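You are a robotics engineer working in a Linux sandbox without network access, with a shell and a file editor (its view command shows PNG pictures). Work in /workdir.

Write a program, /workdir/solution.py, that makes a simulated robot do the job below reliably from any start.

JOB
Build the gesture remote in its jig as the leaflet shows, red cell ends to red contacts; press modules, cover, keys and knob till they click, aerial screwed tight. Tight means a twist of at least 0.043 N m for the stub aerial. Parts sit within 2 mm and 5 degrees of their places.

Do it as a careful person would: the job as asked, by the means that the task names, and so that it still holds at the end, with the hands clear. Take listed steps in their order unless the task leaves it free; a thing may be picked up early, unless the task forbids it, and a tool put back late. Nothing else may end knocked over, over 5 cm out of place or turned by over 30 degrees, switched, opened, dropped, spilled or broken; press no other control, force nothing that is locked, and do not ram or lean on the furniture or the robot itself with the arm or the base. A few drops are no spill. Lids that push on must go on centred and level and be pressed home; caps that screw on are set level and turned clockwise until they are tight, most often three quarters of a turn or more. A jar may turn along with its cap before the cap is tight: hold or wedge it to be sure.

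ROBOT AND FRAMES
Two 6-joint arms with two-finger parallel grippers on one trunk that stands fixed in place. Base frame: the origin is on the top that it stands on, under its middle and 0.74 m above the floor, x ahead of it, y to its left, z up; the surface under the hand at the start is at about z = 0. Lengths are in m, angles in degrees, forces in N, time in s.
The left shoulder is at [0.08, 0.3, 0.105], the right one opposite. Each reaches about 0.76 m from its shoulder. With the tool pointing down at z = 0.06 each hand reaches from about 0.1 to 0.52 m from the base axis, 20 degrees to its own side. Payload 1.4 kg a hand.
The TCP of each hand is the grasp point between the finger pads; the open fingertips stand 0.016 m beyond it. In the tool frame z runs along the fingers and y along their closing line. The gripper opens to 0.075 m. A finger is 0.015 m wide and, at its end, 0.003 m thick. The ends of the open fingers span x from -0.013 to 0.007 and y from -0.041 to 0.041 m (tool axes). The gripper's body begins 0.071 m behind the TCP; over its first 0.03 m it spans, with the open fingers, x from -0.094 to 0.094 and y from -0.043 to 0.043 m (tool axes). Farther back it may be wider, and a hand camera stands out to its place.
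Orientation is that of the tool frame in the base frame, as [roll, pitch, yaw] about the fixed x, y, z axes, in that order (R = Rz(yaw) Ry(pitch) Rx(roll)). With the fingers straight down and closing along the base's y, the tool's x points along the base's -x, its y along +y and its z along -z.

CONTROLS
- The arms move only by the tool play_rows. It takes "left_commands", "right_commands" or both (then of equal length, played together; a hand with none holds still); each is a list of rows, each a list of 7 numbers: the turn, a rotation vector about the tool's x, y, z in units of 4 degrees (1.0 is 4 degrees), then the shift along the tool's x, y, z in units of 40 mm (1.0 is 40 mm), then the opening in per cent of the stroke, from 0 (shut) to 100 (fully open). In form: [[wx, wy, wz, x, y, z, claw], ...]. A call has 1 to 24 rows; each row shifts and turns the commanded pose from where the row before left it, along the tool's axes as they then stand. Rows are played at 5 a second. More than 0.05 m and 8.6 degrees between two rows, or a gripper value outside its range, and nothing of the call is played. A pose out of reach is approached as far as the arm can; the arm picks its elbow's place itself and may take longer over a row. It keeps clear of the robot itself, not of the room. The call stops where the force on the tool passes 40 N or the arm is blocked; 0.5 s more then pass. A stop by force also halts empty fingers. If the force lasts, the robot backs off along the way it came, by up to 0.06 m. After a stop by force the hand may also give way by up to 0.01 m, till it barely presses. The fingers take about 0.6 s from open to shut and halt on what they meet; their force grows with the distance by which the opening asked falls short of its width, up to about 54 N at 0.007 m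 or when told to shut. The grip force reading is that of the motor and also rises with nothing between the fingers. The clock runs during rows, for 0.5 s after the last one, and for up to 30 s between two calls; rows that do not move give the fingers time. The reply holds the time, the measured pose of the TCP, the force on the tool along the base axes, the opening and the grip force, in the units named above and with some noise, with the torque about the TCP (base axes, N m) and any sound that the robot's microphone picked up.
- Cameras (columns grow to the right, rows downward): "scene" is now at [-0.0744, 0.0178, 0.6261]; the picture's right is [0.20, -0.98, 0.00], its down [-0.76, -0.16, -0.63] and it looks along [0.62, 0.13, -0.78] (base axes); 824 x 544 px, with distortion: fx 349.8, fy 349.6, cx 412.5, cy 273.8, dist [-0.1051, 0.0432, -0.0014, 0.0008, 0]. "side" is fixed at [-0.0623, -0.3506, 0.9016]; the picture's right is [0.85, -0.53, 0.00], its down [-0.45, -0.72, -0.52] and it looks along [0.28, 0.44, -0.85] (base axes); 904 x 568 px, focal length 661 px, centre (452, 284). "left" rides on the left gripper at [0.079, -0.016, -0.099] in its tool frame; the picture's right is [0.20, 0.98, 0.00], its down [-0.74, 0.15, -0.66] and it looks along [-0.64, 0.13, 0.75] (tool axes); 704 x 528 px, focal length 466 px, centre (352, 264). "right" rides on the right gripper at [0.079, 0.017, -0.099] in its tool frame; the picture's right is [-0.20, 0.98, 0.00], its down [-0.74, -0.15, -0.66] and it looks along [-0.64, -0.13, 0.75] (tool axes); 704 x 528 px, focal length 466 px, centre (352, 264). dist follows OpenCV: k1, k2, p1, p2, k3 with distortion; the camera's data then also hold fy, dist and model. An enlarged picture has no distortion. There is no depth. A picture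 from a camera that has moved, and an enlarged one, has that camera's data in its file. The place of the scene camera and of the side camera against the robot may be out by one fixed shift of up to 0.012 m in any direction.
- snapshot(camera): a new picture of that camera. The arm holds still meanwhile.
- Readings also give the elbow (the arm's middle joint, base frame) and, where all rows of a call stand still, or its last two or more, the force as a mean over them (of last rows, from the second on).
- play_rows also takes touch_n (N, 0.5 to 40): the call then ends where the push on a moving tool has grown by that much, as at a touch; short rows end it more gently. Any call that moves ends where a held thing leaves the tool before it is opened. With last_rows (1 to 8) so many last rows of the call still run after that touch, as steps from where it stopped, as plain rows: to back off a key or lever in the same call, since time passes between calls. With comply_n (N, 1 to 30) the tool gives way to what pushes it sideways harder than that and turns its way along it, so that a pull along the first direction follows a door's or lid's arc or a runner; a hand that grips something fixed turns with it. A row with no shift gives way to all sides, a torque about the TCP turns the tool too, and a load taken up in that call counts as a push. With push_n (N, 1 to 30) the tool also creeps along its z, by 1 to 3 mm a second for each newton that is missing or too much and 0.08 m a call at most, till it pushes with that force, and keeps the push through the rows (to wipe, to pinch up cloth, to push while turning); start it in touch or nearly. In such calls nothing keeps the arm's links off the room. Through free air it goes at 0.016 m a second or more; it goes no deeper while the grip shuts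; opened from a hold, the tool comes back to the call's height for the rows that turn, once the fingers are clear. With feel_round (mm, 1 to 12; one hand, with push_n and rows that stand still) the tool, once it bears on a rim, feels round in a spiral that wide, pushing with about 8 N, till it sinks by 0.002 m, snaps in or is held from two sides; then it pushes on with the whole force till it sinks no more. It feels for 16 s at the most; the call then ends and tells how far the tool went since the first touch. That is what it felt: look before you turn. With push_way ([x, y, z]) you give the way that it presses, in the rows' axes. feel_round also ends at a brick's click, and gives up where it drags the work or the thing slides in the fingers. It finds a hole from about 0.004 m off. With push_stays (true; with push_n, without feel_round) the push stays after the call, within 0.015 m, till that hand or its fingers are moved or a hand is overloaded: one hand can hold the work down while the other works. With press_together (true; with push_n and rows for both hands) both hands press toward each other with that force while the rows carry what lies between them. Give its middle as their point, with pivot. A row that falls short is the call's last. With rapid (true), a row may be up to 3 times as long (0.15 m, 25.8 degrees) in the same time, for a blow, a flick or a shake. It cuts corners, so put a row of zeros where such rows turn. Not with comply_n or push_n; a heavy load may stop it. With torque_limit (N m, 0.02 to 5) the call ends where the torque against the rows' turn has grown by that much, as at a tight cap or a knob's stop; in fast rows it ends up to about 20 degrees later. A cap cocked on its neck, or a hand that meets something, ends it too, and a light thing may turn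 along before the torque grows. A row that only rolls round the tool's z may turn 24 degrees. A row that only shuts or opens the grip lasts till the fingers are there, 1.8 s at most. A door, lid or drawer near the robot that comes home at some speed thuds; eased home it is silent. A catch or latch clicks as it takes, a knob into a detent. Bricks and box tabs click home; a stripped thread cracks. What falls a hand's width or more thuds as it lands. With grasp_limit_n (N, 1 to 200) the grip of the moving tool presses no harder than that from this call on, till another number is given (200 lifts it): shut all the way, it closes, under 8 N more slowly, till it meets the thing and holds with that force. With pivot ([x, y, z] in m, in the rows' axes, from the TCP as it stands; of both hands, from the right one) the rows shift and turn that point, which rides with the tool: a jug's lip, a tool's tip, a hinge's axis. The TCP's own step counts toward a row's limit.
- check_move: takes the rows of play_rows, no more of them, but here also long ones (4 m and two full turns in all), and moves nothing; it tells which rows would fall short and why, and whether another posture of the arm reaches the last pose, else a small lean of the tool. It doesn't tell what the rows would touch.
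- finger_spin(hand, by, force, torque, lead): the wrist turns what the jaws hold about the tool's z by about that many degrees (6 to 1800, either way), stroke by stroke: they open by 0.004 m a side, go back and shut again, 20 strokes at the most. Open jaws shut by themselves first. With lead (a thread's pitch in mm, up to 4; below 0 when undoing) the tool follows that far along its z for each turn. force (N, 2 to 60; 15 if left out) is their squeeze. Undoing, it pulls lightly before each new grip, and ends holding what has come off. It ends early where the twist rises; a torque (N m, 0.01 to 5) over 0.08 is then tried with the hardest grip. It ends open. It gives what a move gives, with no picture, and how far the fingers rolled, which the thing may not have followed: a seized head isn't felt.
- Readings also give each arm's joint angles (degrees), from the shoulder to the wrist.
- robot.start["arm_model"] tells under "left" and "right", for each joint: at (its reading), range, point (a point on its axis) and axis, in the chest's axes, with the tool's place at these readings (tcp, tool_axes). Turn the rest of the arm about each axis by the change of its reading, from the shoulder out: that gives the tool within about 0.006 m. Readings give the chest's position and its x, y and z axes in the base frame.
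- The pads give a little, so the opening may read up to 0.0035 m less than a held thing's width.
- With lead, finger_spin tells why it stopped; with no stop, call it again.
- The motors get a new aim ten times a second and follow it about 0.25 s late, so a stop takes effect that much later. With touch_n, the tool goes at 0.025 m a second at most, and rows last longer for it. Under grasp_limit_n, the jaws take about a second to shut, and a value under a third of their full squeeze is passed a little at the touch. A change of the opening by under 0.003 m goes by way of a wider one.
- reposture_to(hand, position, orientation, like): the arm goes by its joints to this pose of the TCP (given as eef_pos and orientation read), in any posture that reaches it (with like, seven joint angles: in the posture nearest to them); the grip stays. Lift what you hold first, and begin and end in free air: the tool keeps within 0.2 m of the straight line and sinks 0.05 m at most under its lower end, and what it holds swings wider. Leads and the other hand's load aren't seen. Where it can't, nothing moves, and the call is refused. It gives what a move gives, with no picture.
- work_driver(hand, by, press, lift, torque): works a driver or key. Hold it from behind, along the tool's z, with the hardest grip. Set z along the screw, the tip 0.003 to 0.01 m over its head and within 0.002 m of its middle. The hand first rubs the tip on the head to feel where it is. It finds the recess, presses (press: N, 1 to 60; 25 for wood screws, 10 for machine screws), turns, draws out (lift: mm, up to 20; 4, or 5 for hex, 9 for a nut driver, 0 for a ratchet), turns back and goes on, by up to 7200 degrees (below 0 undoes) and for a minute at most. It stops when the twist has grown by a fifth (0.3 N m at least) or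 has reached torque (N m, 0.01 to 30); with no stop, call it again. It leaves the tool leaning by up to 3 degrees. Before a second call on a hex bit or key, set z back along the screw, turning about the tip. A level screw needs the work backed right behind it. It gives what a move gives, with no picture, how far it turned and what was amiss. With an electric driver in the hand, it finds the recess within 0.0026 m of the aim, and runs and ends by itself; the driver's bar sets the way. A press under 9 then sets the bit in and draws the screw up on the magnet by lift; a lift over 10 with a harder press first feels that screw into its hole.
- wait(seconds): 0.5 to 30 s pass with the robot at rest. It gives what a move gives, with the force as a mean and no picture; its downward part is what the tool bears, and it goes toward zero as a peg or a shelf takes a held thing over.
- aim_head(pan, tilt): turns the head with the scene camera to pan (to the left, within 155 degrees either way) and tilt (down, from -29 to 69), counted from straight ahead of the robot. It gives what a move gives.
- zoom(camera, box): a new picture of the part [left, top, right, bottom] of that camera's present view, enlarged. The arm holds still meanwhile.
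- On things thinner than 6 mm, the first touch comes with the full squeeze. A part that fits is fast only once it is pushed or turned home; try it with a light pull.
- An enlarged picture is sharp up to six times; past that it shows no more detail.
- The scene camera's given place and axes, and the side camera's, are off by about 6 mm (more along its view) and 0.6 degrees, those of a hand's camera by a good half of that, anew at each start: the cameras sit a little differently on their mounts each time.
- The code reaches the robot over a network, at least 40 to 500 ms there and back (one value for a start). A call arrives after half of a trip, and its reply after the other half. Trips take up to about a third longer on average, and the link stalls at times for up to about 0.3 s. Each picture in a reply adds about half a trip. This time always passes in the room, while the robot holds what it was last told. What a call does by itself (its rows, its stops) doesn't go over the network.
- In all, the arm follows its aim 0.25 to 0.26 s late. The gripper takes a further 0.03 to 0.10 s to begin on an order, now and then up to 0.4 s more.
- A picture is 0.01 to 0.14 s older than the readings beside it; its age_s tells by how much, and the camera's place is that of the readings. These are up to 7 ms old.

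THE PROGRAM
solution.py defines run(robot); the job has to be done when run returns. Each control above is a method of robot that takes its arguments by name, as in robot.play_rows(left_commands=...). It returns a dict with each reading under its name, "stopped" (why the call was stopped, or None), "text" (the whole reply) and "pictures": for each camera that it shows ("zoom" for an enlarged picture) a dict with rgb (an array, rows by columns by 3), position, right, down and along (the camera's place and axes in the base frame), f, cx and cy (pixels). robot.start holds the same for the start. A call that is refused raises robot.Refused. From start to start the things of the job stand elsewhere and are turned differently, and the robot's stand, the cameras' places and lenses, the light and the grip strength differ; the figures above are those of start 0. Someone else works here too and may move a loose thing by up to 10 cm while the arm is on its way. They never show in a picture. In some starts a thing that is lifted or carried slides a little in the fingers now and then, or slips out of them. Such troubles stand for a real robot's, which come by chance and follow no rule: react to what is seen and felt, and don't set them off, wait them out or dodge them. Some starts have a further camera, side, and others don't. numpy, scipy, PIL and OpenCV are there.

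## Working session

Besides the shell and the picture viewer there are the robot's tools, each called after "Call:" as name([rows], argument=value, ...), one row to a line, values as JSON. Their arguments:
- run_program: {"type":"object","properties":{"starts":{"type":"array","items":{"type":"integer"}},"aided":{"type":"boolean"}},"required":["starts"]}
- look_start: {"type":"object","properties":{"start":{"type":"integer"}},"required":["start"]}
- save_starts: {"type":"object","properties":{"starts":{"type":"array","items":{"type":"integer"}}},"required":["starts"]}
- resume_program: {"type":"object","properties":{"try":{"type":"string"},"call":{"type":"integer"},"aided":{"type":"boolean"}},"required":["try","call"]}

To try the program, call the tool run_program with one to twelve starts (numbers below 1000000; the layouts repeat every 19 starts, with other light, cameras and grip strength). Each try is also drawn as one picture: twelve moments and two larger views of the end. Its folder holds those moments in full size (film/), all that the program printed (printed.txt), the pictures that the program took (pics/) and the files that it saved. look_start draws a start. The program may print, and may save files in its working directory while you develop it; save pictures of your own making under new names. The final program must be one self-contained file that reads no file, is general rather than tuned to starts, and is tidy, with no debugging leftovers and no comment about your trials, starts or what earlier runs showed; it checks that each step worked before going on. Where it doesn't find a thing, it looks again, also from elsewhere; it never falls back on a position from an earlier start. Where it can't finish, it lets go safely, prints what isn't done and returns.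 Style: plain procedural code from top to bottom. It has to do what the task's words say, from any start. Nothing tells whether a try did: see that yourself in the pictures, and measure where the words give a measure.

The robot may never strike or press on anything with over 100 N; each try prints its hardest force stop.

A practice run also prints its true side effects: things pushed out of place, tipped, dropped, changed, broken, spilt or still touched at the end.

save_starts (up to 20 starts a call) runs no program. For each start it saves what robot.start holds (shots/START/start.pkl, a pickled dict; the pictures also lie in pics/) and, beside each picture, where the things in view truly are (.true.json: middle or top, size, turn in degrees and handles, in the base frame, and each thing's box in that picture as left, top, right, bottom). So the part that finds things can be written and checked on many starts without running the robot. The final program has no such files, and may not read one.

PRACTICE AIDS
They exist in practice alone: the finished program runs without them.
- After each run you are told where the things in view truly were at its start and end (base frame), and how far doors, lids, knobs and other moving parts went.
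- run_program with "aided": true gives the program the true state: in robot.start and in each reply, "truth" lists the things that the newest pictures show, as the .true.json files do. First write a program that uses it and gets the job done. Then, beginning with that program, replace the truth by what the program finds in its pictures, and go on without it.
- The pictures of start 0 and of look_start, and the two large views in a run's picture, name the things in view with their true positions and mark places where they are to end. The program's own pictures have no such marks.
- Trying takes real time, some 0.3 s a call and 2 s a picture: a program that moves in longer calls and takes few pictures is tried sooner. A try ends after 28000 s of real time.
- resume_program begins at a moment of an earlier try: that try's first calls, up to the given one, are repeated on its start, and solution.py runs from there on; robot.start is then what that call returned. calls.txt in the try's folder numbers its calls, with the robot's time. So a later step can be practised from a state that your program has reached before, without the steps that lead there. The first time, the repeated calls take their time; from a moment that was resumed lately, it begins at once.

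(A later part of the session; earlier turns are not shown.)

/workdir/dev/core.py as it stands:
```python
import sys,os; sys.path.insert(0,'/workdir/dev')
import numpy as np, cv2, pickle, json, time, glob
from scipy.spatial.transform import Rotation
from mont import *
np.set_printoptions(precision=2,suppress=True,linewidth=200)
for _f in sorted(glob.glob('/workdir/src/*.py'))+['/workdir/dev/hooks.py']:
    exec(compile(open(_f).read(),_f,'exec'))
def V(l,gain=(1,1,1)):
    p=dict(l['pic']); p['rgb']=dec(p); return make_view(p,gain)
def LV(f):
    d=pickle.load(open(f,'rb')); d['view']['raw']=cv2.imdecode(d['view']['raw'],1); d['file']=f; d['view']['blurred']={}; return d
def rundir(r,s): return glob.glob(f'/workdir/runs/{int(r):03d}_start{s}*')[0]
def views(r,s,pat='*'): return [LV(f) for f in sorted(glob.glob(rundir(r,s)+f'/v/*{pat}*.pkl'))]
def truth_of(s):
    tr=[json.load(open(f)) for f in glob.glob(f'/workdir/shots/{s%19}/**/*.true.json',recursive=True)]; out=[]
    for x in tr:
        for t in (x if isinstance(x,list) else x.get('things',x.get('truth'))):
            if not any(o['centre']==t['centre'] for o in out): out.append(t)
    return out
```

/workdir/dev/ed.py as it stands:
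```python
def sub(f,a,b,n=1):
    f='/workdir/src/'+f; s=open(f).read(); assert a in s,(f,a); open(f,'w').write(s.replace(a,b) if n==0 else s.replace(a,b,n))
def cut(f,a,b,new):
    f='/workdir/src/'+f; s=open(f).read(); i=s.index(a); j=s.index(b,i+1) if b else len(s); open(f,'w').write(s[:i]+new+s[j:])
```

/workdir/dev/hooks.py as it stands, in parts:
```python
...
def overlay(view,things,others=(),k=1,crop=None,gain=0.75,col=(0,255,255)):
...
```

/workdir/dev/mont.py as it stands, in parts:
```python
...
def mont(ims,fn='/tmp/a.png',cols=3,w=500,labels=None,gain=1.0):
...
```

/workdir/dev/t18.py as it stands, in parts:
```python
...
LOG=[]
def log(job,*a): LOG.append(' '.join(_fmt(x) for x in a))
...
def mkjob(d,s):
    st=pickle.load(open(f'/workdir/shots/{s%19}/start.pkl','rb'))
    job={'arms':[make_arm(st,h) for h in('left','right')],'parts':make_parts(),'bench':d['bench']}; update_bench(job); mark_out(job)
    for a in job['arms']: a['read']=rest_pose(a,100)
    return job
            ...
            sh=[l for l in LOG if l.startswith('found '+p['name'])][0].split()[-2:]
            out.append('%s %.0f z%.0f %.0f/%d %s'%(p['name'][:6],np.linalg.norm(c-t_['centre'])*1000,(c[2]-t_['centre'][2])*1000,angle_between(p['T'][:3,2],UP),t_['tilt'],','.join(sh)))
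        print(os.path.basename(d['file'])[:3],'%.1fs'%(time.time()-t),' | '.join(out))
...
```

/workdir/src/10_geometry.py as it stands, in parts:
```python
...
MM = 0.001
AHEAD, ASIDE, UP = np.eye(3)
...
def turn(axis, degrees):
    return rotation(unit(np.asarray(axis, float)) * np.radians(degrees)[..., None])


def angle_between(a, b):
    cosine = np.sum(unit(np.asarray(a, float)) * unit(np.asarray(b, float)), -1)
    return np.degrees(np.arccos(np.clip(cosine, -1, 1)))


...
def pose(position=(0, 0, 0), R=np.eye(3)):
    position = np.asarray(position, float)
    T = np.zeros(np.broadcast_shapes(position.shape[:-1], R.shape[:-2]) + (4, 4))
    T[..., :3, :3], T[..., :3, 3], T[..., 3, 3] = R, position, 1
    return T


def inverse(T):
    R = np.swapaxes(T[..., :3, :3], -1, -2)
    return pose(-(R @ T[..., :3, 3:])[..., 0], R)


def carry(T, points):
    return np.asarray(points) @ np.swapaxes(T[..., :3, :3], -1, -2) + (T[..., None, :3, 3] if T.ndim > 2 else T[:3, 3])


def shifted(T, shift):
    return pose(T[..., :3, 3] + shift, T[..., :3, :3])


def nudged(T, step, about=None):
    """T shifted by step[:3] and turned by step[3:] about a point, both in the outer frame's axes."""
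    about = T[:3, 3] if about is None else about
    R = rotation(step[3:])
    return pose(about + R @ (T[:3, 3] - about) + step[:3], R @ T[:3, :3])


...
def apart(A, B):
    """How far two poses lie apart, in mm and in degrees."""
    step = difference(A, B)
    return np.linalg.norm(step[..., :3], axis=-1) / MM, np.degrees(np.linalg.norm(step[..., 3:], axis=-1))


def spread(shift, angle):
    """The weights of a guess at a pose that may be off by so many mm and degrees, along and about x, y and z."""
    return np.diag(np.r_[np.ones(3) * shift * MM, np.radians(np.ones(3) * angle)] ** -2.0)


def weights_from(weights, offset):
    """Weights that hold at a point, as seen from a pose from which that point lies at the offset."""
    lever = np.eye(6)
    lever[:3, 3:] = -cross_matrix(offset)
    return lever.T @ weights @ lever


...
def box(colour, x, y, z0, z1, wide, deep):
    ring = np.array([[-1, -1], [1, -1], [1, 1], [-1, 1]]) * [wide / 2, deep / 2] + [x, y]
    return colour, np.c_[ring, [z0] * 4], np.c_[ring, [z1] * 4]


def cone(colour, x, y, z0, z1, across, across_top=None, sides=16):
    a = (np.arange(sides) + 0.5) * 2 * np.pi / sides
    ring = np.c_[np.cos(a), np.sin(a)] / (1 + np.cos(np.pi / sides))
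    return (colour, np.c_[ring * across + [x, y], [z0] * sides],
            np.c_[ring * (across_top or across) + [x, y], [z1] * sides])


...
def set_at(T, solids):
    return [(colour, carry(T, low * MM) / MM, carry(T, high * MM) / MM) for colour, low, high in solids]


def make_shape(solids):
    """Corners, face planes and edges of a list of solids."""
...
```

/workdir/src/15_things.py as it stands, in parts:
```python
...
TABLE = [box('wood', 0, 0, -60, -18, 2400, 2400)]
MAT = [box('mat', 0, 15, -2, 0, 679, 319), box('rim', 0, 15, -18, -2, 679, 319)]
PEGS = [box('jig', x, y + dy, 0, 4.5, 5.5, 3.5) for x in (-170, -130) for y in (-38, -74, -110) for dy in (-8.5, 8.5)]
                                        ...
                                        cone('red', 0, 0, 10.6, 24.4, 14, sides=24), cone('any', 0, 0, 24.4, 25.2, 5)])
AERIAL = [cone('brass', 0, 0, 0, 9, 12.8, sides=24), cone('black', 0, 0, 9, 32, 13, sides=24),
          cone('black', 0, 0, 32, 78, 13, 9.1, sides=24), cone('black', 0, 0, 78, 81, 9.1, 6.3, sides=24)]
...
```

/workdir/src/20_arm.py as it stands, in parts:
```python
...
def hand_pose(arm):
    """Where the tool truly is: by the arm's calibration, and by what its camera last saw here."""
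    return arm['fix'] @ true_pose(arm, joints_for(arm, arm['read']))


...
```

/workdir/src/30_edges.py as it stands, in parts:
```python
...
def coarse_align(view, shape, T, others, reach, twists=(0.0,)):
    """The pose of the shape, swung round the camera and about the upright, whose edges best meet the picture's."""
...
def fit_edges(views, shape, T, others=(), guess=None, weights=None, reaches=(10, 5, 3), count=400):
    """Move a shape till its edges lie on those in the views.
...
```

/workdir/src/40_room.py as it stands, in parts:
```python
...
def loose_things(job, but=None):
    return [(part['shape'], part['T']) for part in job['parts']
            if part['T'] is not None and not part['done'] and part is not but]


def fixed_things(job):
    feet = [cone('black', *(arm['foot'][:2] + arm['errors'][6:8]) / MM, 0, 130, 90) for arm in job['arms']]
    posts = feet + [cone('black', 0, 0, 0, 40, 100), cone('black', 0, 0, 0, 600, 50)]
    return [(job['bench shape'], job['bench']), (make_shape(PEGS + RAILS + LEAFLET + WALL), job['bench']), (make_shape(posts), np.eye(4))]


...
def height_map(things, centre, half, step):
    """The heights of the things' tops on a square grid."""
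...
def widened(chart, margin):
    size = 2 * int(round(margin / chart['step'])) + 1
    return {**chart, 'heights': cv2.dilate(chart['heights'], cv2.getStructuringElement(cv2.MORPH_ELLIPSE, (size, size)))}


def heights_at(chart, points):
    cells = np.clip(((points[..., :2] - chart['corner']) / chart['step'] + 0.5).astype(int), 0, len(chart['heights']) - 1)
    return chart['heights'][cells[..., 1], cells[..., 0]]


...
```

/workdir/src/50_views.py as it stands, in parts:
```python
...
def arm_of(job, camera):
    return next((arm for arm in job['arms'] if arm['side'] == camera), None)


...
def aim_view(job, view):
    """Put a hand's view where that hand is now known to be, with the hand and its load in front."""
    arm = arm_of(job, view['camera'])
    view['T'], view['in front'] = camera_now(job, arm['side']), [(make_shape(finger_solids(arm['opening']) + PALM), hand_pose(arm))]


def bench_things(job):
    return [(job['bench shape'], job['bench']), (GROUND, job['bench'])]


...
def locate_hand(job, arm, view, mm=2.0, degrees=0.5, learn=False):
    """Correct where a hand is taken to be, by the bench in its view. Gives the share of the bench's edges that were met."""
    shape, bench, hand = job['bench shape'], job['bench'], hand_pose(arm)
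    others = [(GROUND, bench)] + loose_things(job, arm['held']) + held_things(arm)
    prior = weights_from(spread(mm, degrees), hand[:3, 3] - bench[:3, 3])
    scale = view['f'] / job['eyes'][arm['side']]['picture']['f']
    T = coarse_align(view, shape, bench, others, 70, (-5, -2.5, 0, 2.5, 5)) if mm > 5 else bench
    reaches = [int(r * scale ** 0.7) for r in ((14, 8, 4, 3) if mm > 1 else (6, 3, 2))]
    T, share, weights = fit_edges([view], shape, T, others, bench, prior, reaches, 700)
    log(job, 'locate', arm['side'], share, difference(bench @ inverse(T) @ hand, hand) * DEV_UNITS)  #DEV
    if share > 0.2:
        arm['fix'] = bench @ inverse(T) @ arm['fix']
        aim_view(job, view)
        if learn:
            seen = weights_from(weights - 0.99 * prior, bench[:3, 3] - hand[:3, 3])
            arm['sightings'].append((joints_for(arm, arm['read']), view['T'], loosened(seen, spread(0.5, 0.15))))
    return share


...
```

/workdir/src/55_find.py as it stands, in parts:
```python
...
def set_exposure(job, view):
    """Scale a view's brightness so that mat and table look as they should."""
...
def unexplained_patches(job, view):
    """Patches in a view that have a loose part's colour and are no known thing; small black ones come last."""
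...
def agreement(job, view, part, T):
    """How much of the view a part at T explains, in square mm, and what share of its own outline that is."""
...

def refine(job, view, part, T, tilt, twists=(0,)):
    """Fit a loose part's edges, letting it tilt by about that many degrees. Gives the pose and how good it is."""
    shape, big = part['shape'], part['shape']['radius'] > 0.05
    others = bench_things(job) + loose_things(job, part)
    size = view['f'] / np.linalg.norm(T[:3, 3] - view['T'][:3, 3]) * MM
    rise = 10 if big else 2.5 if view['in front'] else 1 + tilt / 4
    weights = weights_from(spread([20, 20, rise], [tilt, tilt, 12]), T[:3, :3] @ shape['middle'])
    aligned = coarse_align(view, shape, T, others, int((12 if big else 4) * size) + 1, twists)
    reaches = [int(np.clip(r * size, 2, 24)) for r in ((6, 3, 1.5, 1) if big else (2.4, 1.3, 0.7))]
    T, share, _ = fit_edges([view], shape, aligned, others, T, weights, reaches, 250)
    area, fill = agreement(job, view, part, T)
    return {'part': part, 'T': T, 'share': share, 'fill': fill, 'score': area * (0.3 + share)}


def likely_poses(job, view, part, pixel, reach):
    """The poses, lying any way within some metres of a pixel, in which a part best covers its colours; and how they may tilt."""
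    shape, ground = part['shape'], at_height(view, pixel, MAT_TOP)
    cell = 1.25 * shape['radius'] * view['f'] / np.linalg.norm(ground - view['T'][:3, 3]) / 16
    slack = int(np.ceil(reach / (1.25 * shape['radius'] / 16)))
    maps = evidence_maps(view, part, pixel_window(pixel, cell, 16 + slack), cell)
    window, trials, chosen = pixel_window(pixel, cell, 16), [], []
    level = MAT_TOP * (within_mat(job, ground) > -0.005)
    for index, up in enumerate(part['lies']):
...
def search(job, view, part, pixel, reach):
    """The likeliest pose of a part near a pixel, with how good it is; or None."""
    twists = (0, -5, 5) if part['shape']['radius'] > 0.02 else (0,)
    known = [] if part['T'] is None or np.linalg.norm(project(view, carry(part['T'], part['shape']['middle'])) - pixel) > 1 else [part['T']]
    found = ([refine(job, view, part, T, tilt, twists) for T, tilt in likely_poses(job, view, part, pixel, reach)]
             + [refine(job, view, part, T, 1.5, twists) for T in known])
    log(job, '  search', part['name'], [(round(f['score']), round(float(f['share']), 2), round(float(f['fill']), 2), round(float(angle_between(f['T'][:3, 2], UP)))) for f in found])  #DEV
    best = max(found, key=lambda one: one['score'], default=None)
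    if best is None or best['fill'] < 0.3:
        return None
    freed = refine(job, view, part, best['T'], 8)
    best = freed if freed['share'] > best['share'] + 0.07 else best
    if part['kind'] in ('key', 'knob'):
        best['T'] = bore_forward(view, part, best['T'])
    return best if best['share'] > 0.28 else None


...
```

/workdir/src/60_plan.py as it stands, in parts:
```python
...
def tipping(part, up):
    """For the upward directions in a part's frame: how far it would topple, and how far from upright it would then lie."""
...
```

```bash
cd /workdir && cat > /tmp/t.py <<'E'
import sys; sys.path.insert(0,'/workdir/dev')
from t18 import *
ims=[]
for s,ns in [(0,[11,13,39,40]),(7,[10,22,23,24])]:
  for d in views(5,s):
    if int(os.path.basename(d['file'])[:3]) not in ns: continue
    job=mkjob(d,s); v=d['view']; set_exposure(job,v); part=job['parts'][0]; LOG.clear()
    P=[p for p in unexplained_patches(job,v) if p['colour']=='red']; P.sort(key=lambda p:np.linalg.norm(p['pixel']-v['size']/2))
    f=search(job,v,part,P[0]['pixel'],.03); print(LOG)
    ims.append(overlay(v,[(part['shape'],f['T'])],bench_things(job),k=3 if v['camera']=='scene' else 2,crop=1.2,gain=.6))
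mont(ims,cols=4,w=400)
E
python /tmp/t.py
```

```text
['  search cell [(532, 0.56, 0.7, 1), (379, 0.37, 0.64, 21), (358, 0.35, 0.77, 26), (248, 0.26, 0.57, 48)]']
['  search cell [(384, 0.4, 0.61, 2), (343, 0.47, 0.54, 52), (390, 0.49, 0.57, 37)]']
['  search cell [(501, 0.66, 0.71, 1)]']
['  search cell [(541, 0.67, 0.7, 1), (223, 0.24, 0.52, 33), (220, 0.39, 0.41, 40), (313, 0.44, 0.61, 23)]']
['  search cell [(440, 0.45, 0.63, 2), (288, 0.32, 0.59, 54), (526, 0.65, 0.59, 47)]']
['  search cell [(509, 0.74, 0.67, 1)]']
['  search cell [(454, 0.66, 0.67, 1), (295, 0.43, 0.62, 17), (337, 0.45, 0.62, 12)]']
['  search cell [(571, 0.77, 0.71, 0), (289, 0.54, 0.45, 10)]']
```

View /tmp/a.png

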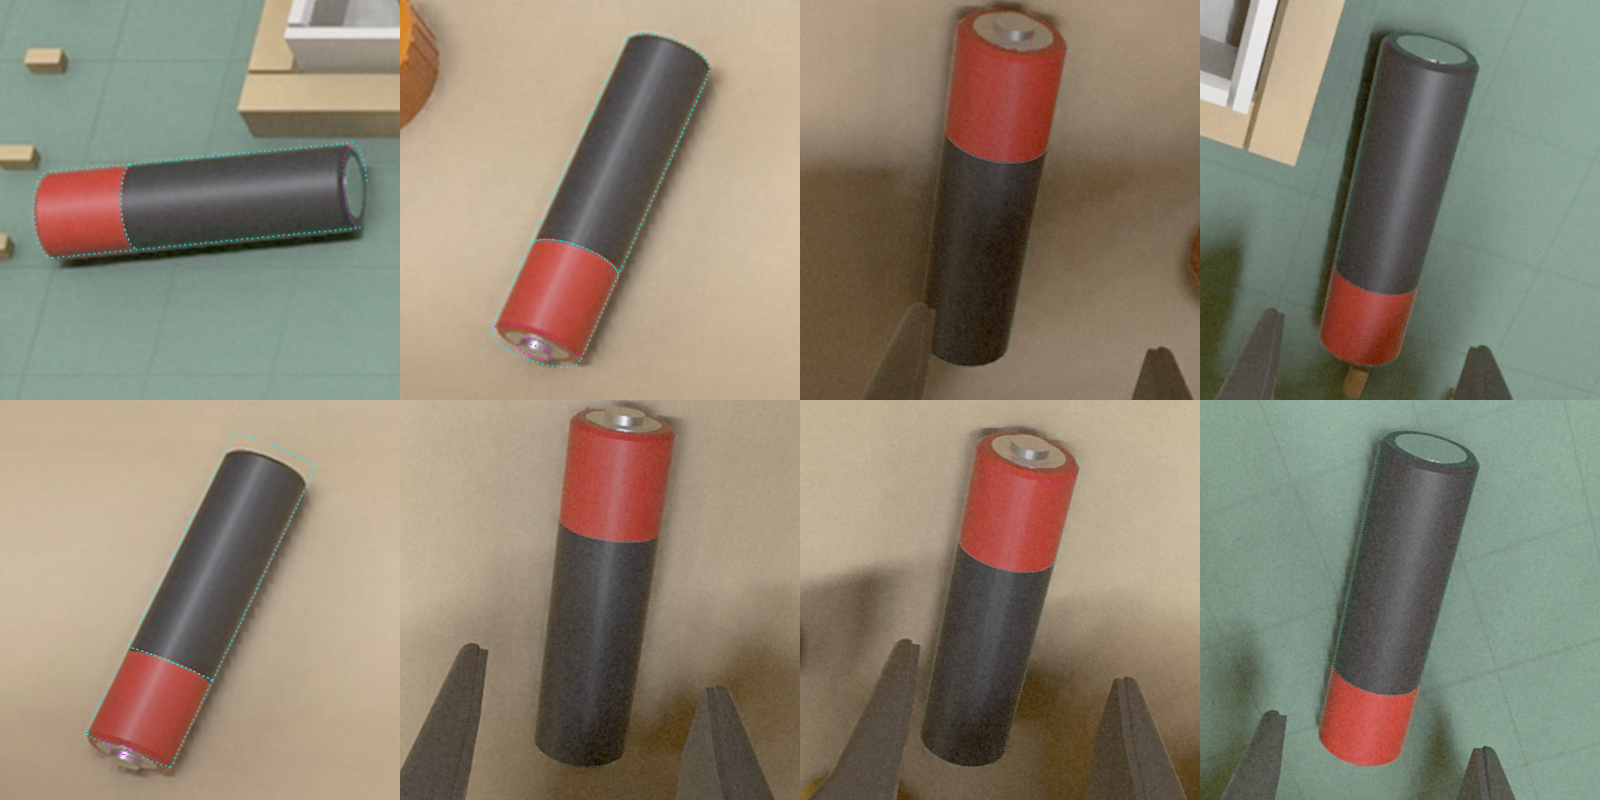

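```bash
cd /workdir && cat > dev/fitpar.py <<'E'
from t18 import *
def fitpar(fn,p0,data,steps=(0.6,0.3),weights=lambda v,T,sh:weights_from(spread([5,5,2.5 if v['in front'] else .4],[1,1,3]),T[:3,:3]@sh['middle'])):
    """data: list of (view,T,others)"""
    def score(p):
        sh=make_shape(fn(*p)); out=[]
        for v,T,o in data:
            size=v['f']/np.linalg.norm(T[:3,3]-v['T'][:3,3])*MM
            out.append(fit_edges([v],sh,T,o,T,weights(v,T,sh),[int(np.clip(r*size,2,24)) for r in (1.3,.7,.45)],250)[1])
        return np.mean(out)
    p=np.array(p0,float); best=score(p); print('start',best)
    for st in steps:
        for _ in range(2):
            for i in range(len(p)):
                for sg in (1,-1):
                    moved=False
                    while True:
                        q=p.copy(); q[i]+=sg*st; s=score(q)
                        if s>best+1e-4: p,best,moved=q,s,True
                        else: break
                    if moved: break
        print(p,best)
    return p
E
cat > /tmp/t.py <<'E'
import sys; sys.path.insert(0,'/workdir/dev')
from fitpar import *
print([(t['name'],t['size']) for t in truth_of(0)])
data=[]
for s,ns in [(0,[11,13,39,40]),(7,[7,9,10,22,23,24])]:
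  for d in views(5,s):
    if int(os.path.basename(d['file'])[:3]) not in ns: continue
    job=mkjob(d,s); v=d['view']; set_exposure(job,v); part=job['parts'][0]; part['lies']=part['lies'][:1]
    P=[p for p in unexplained_patches(job,v) if p['colour']=='red']; P.sort(key=lambda p:np.linalg.norm(p['pixel']-v['size']/2))
    for p in P:
        L=likely_poses(job,v,part,p['pixel'],.03)
        f=L and refine(job,v,part,*L[0],(0,-5,5))
        if f and f['share']>.35: data.append((v,f['T'],bench_things(job))); break
print(len(data))
def cell(d,z0,ch,zr,z1,disc,nub,dn):
    return set_at(pose(R=turn(ASIDE, 90)),[cone('any',0,0,z0-.05,z0,disc,sides=24),cone('black',0,0,z0,z0+ch,d-2*ch,d,sides=24),cone('black',0,0,z0+ch,zr,d,sides=24),cone('red',0,0,zr,z1-ch,d,sides=24),cone('red',0,0,z1-ch,z1,d,d-2*ch,sides=24),cone('any',0,0,z1,z1+.05,disc,sides=24),cone('any',0,0,z1,z1+nub,dn)])
fitpar(cell,[14,-24.4,.9,10.6,23.6,10,1.5,5],data,(.4,.2))
E
time python /tmp/t.py
```

```text
[('red-tipped cell', [0.05, 0.014, 0.014]), ('red-tipped cell', [0.05, 0.014, 0.014]), ('red-tipped cell', [0.05, 0.014, 0.014]), ('main board', [0.152, 0.088, 0.03]), ('tilt module', [0.022, 0.018, 0.012]), ('screen module', [0.05, 0.028, 0.014]), ('radio module', [0.026, 0.018, 0.013]), ('buzzer', [0.016, 0.016, 0.014]), ('remote cover', [0.168, 0.104, 0.036]), ('blue key cap', [0.016, 0.016, 0.012]), ('purple key cap', [0.016, 0.016, 0.012]), ('yellow key cap', [0.016, 0.016, 0.012]), ('green key cap', [0.016, 0.016, 0.012]), ('red key cap', [0.016, 0.016, 0.012]), ('white key cap', [0.016, 0.016, 0.012]), ('speed knob', [0.024, 0.024, 0.016])]
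10
start 0.48863195844117735
[ 13.6 -24.4  -0.3  10.2  23.2  10.4   2.3   5. ] 0.6086543894677068
[ 13.6 -24.2  -0.1  10.   23.2  10.6   2.1   5. ] 0.6309264597612521
real	0m21.787s
user	0m39.928s
sys	0m0.321s
```

```bash
cd /workdir && python - <<'E'
import sys; sys.path.insert(0,'dev')
from ed import *
cut('15_things.py',"CELL = ","AERIAL = ","""CELL = set_at(pose(R=turn(ASIDE, 90)), [cone('any', 0, 0, -24.7, -24.6, 10.5, sides=24), cone('black', 0, 0, -24.6, 9.6, 13.8, sides=24),
                                        cone('red', 0, 0, 9.6, 22.8, 13.8, sides=24), cone('any', 0, 0, 22.8, 22.9, 10.5, sides=24),
                                        cone('any', 0, 0, 22.9, 24.9, 5)])
""")
cut('55_find.py',"def refine","def likely_poses",'''def propped(job, part, T):
    """Whether a part at T lies in one of its own ways, or leans on something."""
    if tipping(part, T[2, :3])[0] < 6:
        return True
    corners = carry(T, part['shape']['corners'])
    points = np.vstack([np.linspace(corners[a], corners[b], 8) for a, b in part['shape']['edges']])
    chart = height_map(fixed_things(job) + loose_things(job, part), T[:3, 3], part['shape']['radius'] + 0.02, MM)
    heights = heights_at(widened(chart, 2 * MM), points)
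    return np.any((heights > points[:, 2] - 2.5 * MM) & (heights > points[:, 2].min() + 3 * MM))


def refine(job, view, part, T, tilt, twists=(0,)):
    """Fit a loose part's edges, letting it tilt by about that many degrees. Gives the pose and how good it is."""
    shape, big = part['shape'], part['shape']['radius'] > 0.05
    others = bench_things(job) + loose_things(job, part)
    size = view['f'] / np.linalg.norm(T[:3, 3] - view['T'][:3, 3]) * MM
    rise = 10 if big else 2.5 if view['in front'] else 1 + tilt / 4
    weights = weights_from(spread([20, 20, rise], [tilt, tilt, 12]), T[:3, :3] @ shape['middle'])
    aligned = coarse_align(view, shape, T, others, int((12 if big else 4) * size) + 1, twists)
    reaches = [int(np.clip(r * size, 2, 24)) for r in ((6, 3, 1.5, 1) if big else (2.4, 1.3, 0.7))]
    T, share, _ = fit_edges([view], shape, aligned, others, T, weights, reaches, 250)
    area, fill = agreement(job, view, part, T)
    return {'part': part, 'T': T, 'share': share, 'fill': fill, 'score': area * (0.3 + share) * (1 if propped(job, part, T) else 0.7)}


''')
sub('55_find.py',"best = freed if freed['share'] > best['share'] + 0.07 else best","best = freed if freed['score'] > 1.07 * best['score'] else best")
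sub('55_find.py',"rise = 10 if big else 2.5 if view['in front'] else 1 + tilt / 4","rise = 10 if big else 2.5 if view['in front'] else 0.5 + tilt / 4")
E
cat > /tmp/t.py <<'E'
import sys; sys.path.insert(0,'/workdir/dev')
from t18 import *
ims=[]
for s,ns in [(0,[39,52,48,49,13,44]),(7,[22,33,26,32,35,6])]:
  for d in views(5,s):
    if int(os.path.basename(d['file'])[:3]) not in ns: continue
    job=mkjob(d,s); v=d['view']; ims.append(overlay(v,bench_things(job)[:1],bench_things(job)[1:],k=.75))
mont(ims,cols=3,w=528)
E
python /tmp/t.py;python dev/t18.py 5 c 0 7 | grep -o "cell[^|]*"
```

```text
cell 18 z1 19/0 0.67,0.75 
cell 17 z-1 14/0 0.69,0.66 
cell 17 z-1 13/0 0.68,0.68 
cell 20 z-0 1/0 0.76,0.67 
cell 20 z-0 2/0 0.72,0.68 
cell 21 z0 1/0 0.65,0.72 
cell 19 z-1 12/0 0.72,0.68
```

View /tmp/a.png

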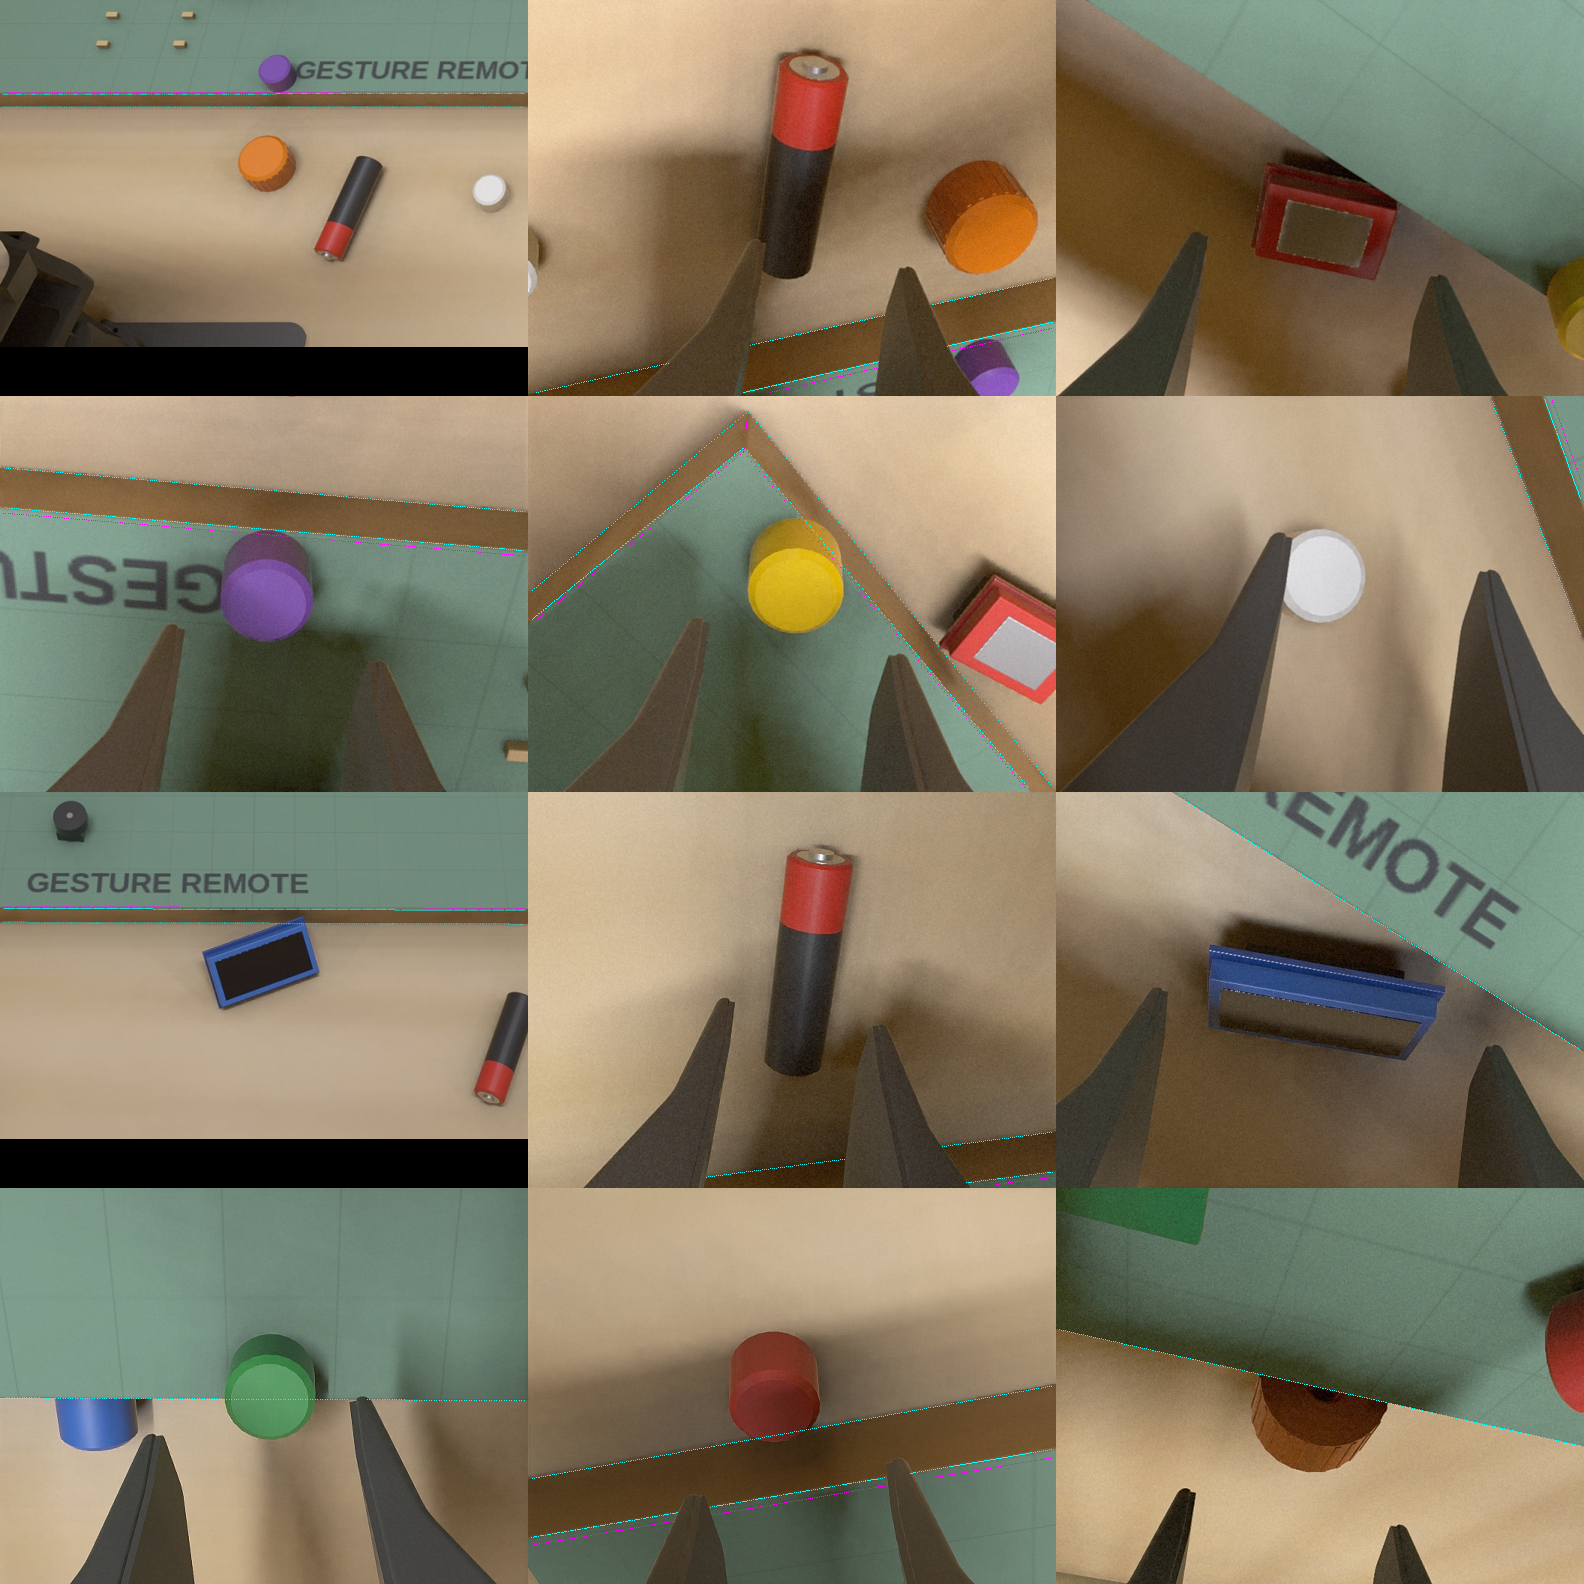

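```bash
cd /workdir && python - <<'E'
import sys; sys.path.insert(0,'dev')
from ed import *
sub('15_things.py',"MAT = [box('mat', 0, 15, -2, 0, 679, 319), box('rim', 0, 15, -18, -2, 679, 319)]","MAT = [box('mat', 0, 15, -0.05, 0, 680, 320), box('rim', 0, 15, -18, -0.05, 680, 320)]")
sub('../dev/t18.py',"angle_between(p['T'][:3,2],UP),t_['tilt']","abs(90-angle_between(p['T'][:3,0],UP)) if p['name']=='cell' else angle_between(p['T'][:3,2],UP),t_['tilt']")
cut('50_views.py',"    T = coarse_align(view, shape, bench, others, 70","    log(job, 'locate'","""    reaches = [int(r * scale ** 0.7) for r in ((14, 8, 4, 3) if mm > 1 else (6, 3, 2))]
    fits = [fit_edges([view], shape, bench, others, bench, prior, reaches, 700)]
    for further in (0, -0.01, 0.01) if mm > 3 else ():
        for T, reach, twists in ((bench, 70, (-5, -2.5, 0, 2.5, 5)), (max(fits, key=lambda fit: fit[1])[0], 28, (-1.5, 0, 1.5))):
            T = coarse_align(view, shape, shifted(T, further * view['T'][:3, 2]), others, reach, twists)
            fits.append(fit_edges([view], shape, T, others, bench, prior, reaches, 500))
    T, share, weights = max(fits, key=lambda fit: fit[1])
""")
E
cat > /tmp/t.py <<'E'
import sys; sys.path.insert(0,'/workdir/dev')
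from t18 import *
rng=np.random.default_rng(1)
for s in (0,7):
  for d in views(5,s,'calib'):
    job=mkjob(d,s); v=d['view']; arm=arm_of(job,v['camera']); job['eyes']={v['camera']:{'picture':{'f':v['f']}}}
    set_exposure(job,v); hand=v['in front'][0][1]; arm['read']=hand; arm['mount']=inverse(hand)@v['T']@inverse(arm['camera']); arm['opening']=abs(v['in front'][0][0]['corners'][4,1])*2
    out=[]; t=time.time()
    for k in range(4):
        arm['fix']=nudged(hand,np.r_[rng.normal(0,.01,3),np.radians(rng.normal(0,2,3))]*(k>0))@inverse(hand); aim_view(job,v); sh=locate_hand(job,arm,v,12,4)
        if k==0: ref=hand_pose(arm)
        out.append('%.2f %.1f/%.1f'%((sh,)+apart(hand_pose(arm),ref if k else hand)))
    print(os.path.basename(d['file'])[:3],'%.1fs'%((time.time()-t)/4),out)
E
python /tmp/t.py
```

```text
029 1.0s ['0.73 13.2/0.2', '0.73 0.0/0.0', '0.73 0.0/0.0', '0.73 0.0/0.0']
030 1.0s ['0.66 0.3/0.2', '0.66 0.0/0.0', '0.67 0.0/0.0', '0.67 0.0/0.0']
031 1.1s ['0.57 0.2/0.1', '0.57 0.1/0.0', '0.56 0.1/0.0', '0.53 0.5/0.1']
032 1.0s ['0.74 0.2/0.2', '0.74 0.0/0.0', '0.74 0.1/0.0', '0.73 0.1/0.0']
033 0.9s ['0.67 0.1/0.1', '0.67 0.0/0.0', '0.67 0.0/0.0', '0.67 0.1/0.0']
034 1.1s ['0.72 0.0/0.1', '0.71 0.0/0.0', '0.72 0.1/0.0', '0.72 0.1/0.0']
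numpy/linalg/_linalg.py:2431: RuntimeWarning: invalid value encountered in det
  r = _umath_linalg.det(a, signature=signature)
Traceback (most recent call last):
  File "/tmp/t.py", line 10, in <module>
    arm['fix']=nudged(hand,np.r_[rng.normal(0,.01,3),np.radians(rng.normal(0,2,3))]*(k>0))@inverse(hand); aim_view(job,v); sh=locate_hand(job,arm,v,12,4)
                                                                                                                              ~~~~~~~~~~~^^^^^^^^^^^^^^^^
  File "/workdir/src/50_views.py", line 125, in locate_hand
    log(job, 'locate', arm['side'], share, difference(bench @ inverse(T) @ hand, hand) * DEV_UNITS)  #DEV
                                           ~~~~~~~~~~^^^^^^^^^^^^^^^^^^^^^^^^^^^^^^^^^
  File "/workdir/src/10_geometry.py", line 76, in difference
    rotation_vector(A[..., :3, :3] @ np.swapaxes(B[..., :3, :3], -1, -2))], -1)
    ~~~~~~~~~~~~~~~^^^^^^^^^^^^^^^^^^^^^^^^^^^^^^^^^^^^^^^^^^^^^^^^^^^^^^
  File "/workdir/src/10_geometry.py", line 22, in rotation_vector
    return Rotation.from_matrix(R).as_rotvec()
           ~~~~~~~~~~~~~~~~~~~~^^^
  File "scipy/spatial/transform/_rotation.pyx", line 1159, in scipy.spatial.transform._rotation.Rotation.from_matrix
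numpy.linalg.LinAlgError: SVD did not converge
```

```bash
cd /workdir; ls; ls src dev; wc -l src/*
```

```text
build.py
dev
old
pics
runs
shots
solution.py
src
start0
dev:
P.pkl
__pycache__
armdata.pkl
ba.py
cams.pkl
core.py
ed.py
fing.pkl
fing2.pkl
fitpar.py
hooks.py
kin.py
models.py
mont.py
rect.py
show.py
t1.py
t10.py
t11.py
t12.py
t13.py
t14.py
t15.py
t16.py
t17.py
t18.py
t2.py
t3.py
t4.py
t5.py
t6.py
t7.py
t8.py
t9.py
x1.py

src:
00_head.py
10_geometry.py
15_things.py
17_parts.py
20_arm.py
25_colours.py
30_edges.py
40_room.py
45_motion.py
50_views.py
55_find.py
60_plan.py
70_skills.py
90_run.py
   13 src/00_head.py
  168 src/10_geometry.py
   84 src/15_things.py
   87 src/17_parts.py
  118 src/20_arm.py
   50 src/25_colours.py
  210 src/30_edges.py
  154 src/40_room.py
  139 src/45_motion.py
  191 src/50_views.py
  284 src/55_find.py
  145 src/60_plan.py
  138 src/70_skills.py
   26 src/90_run.py
 1807 total
```

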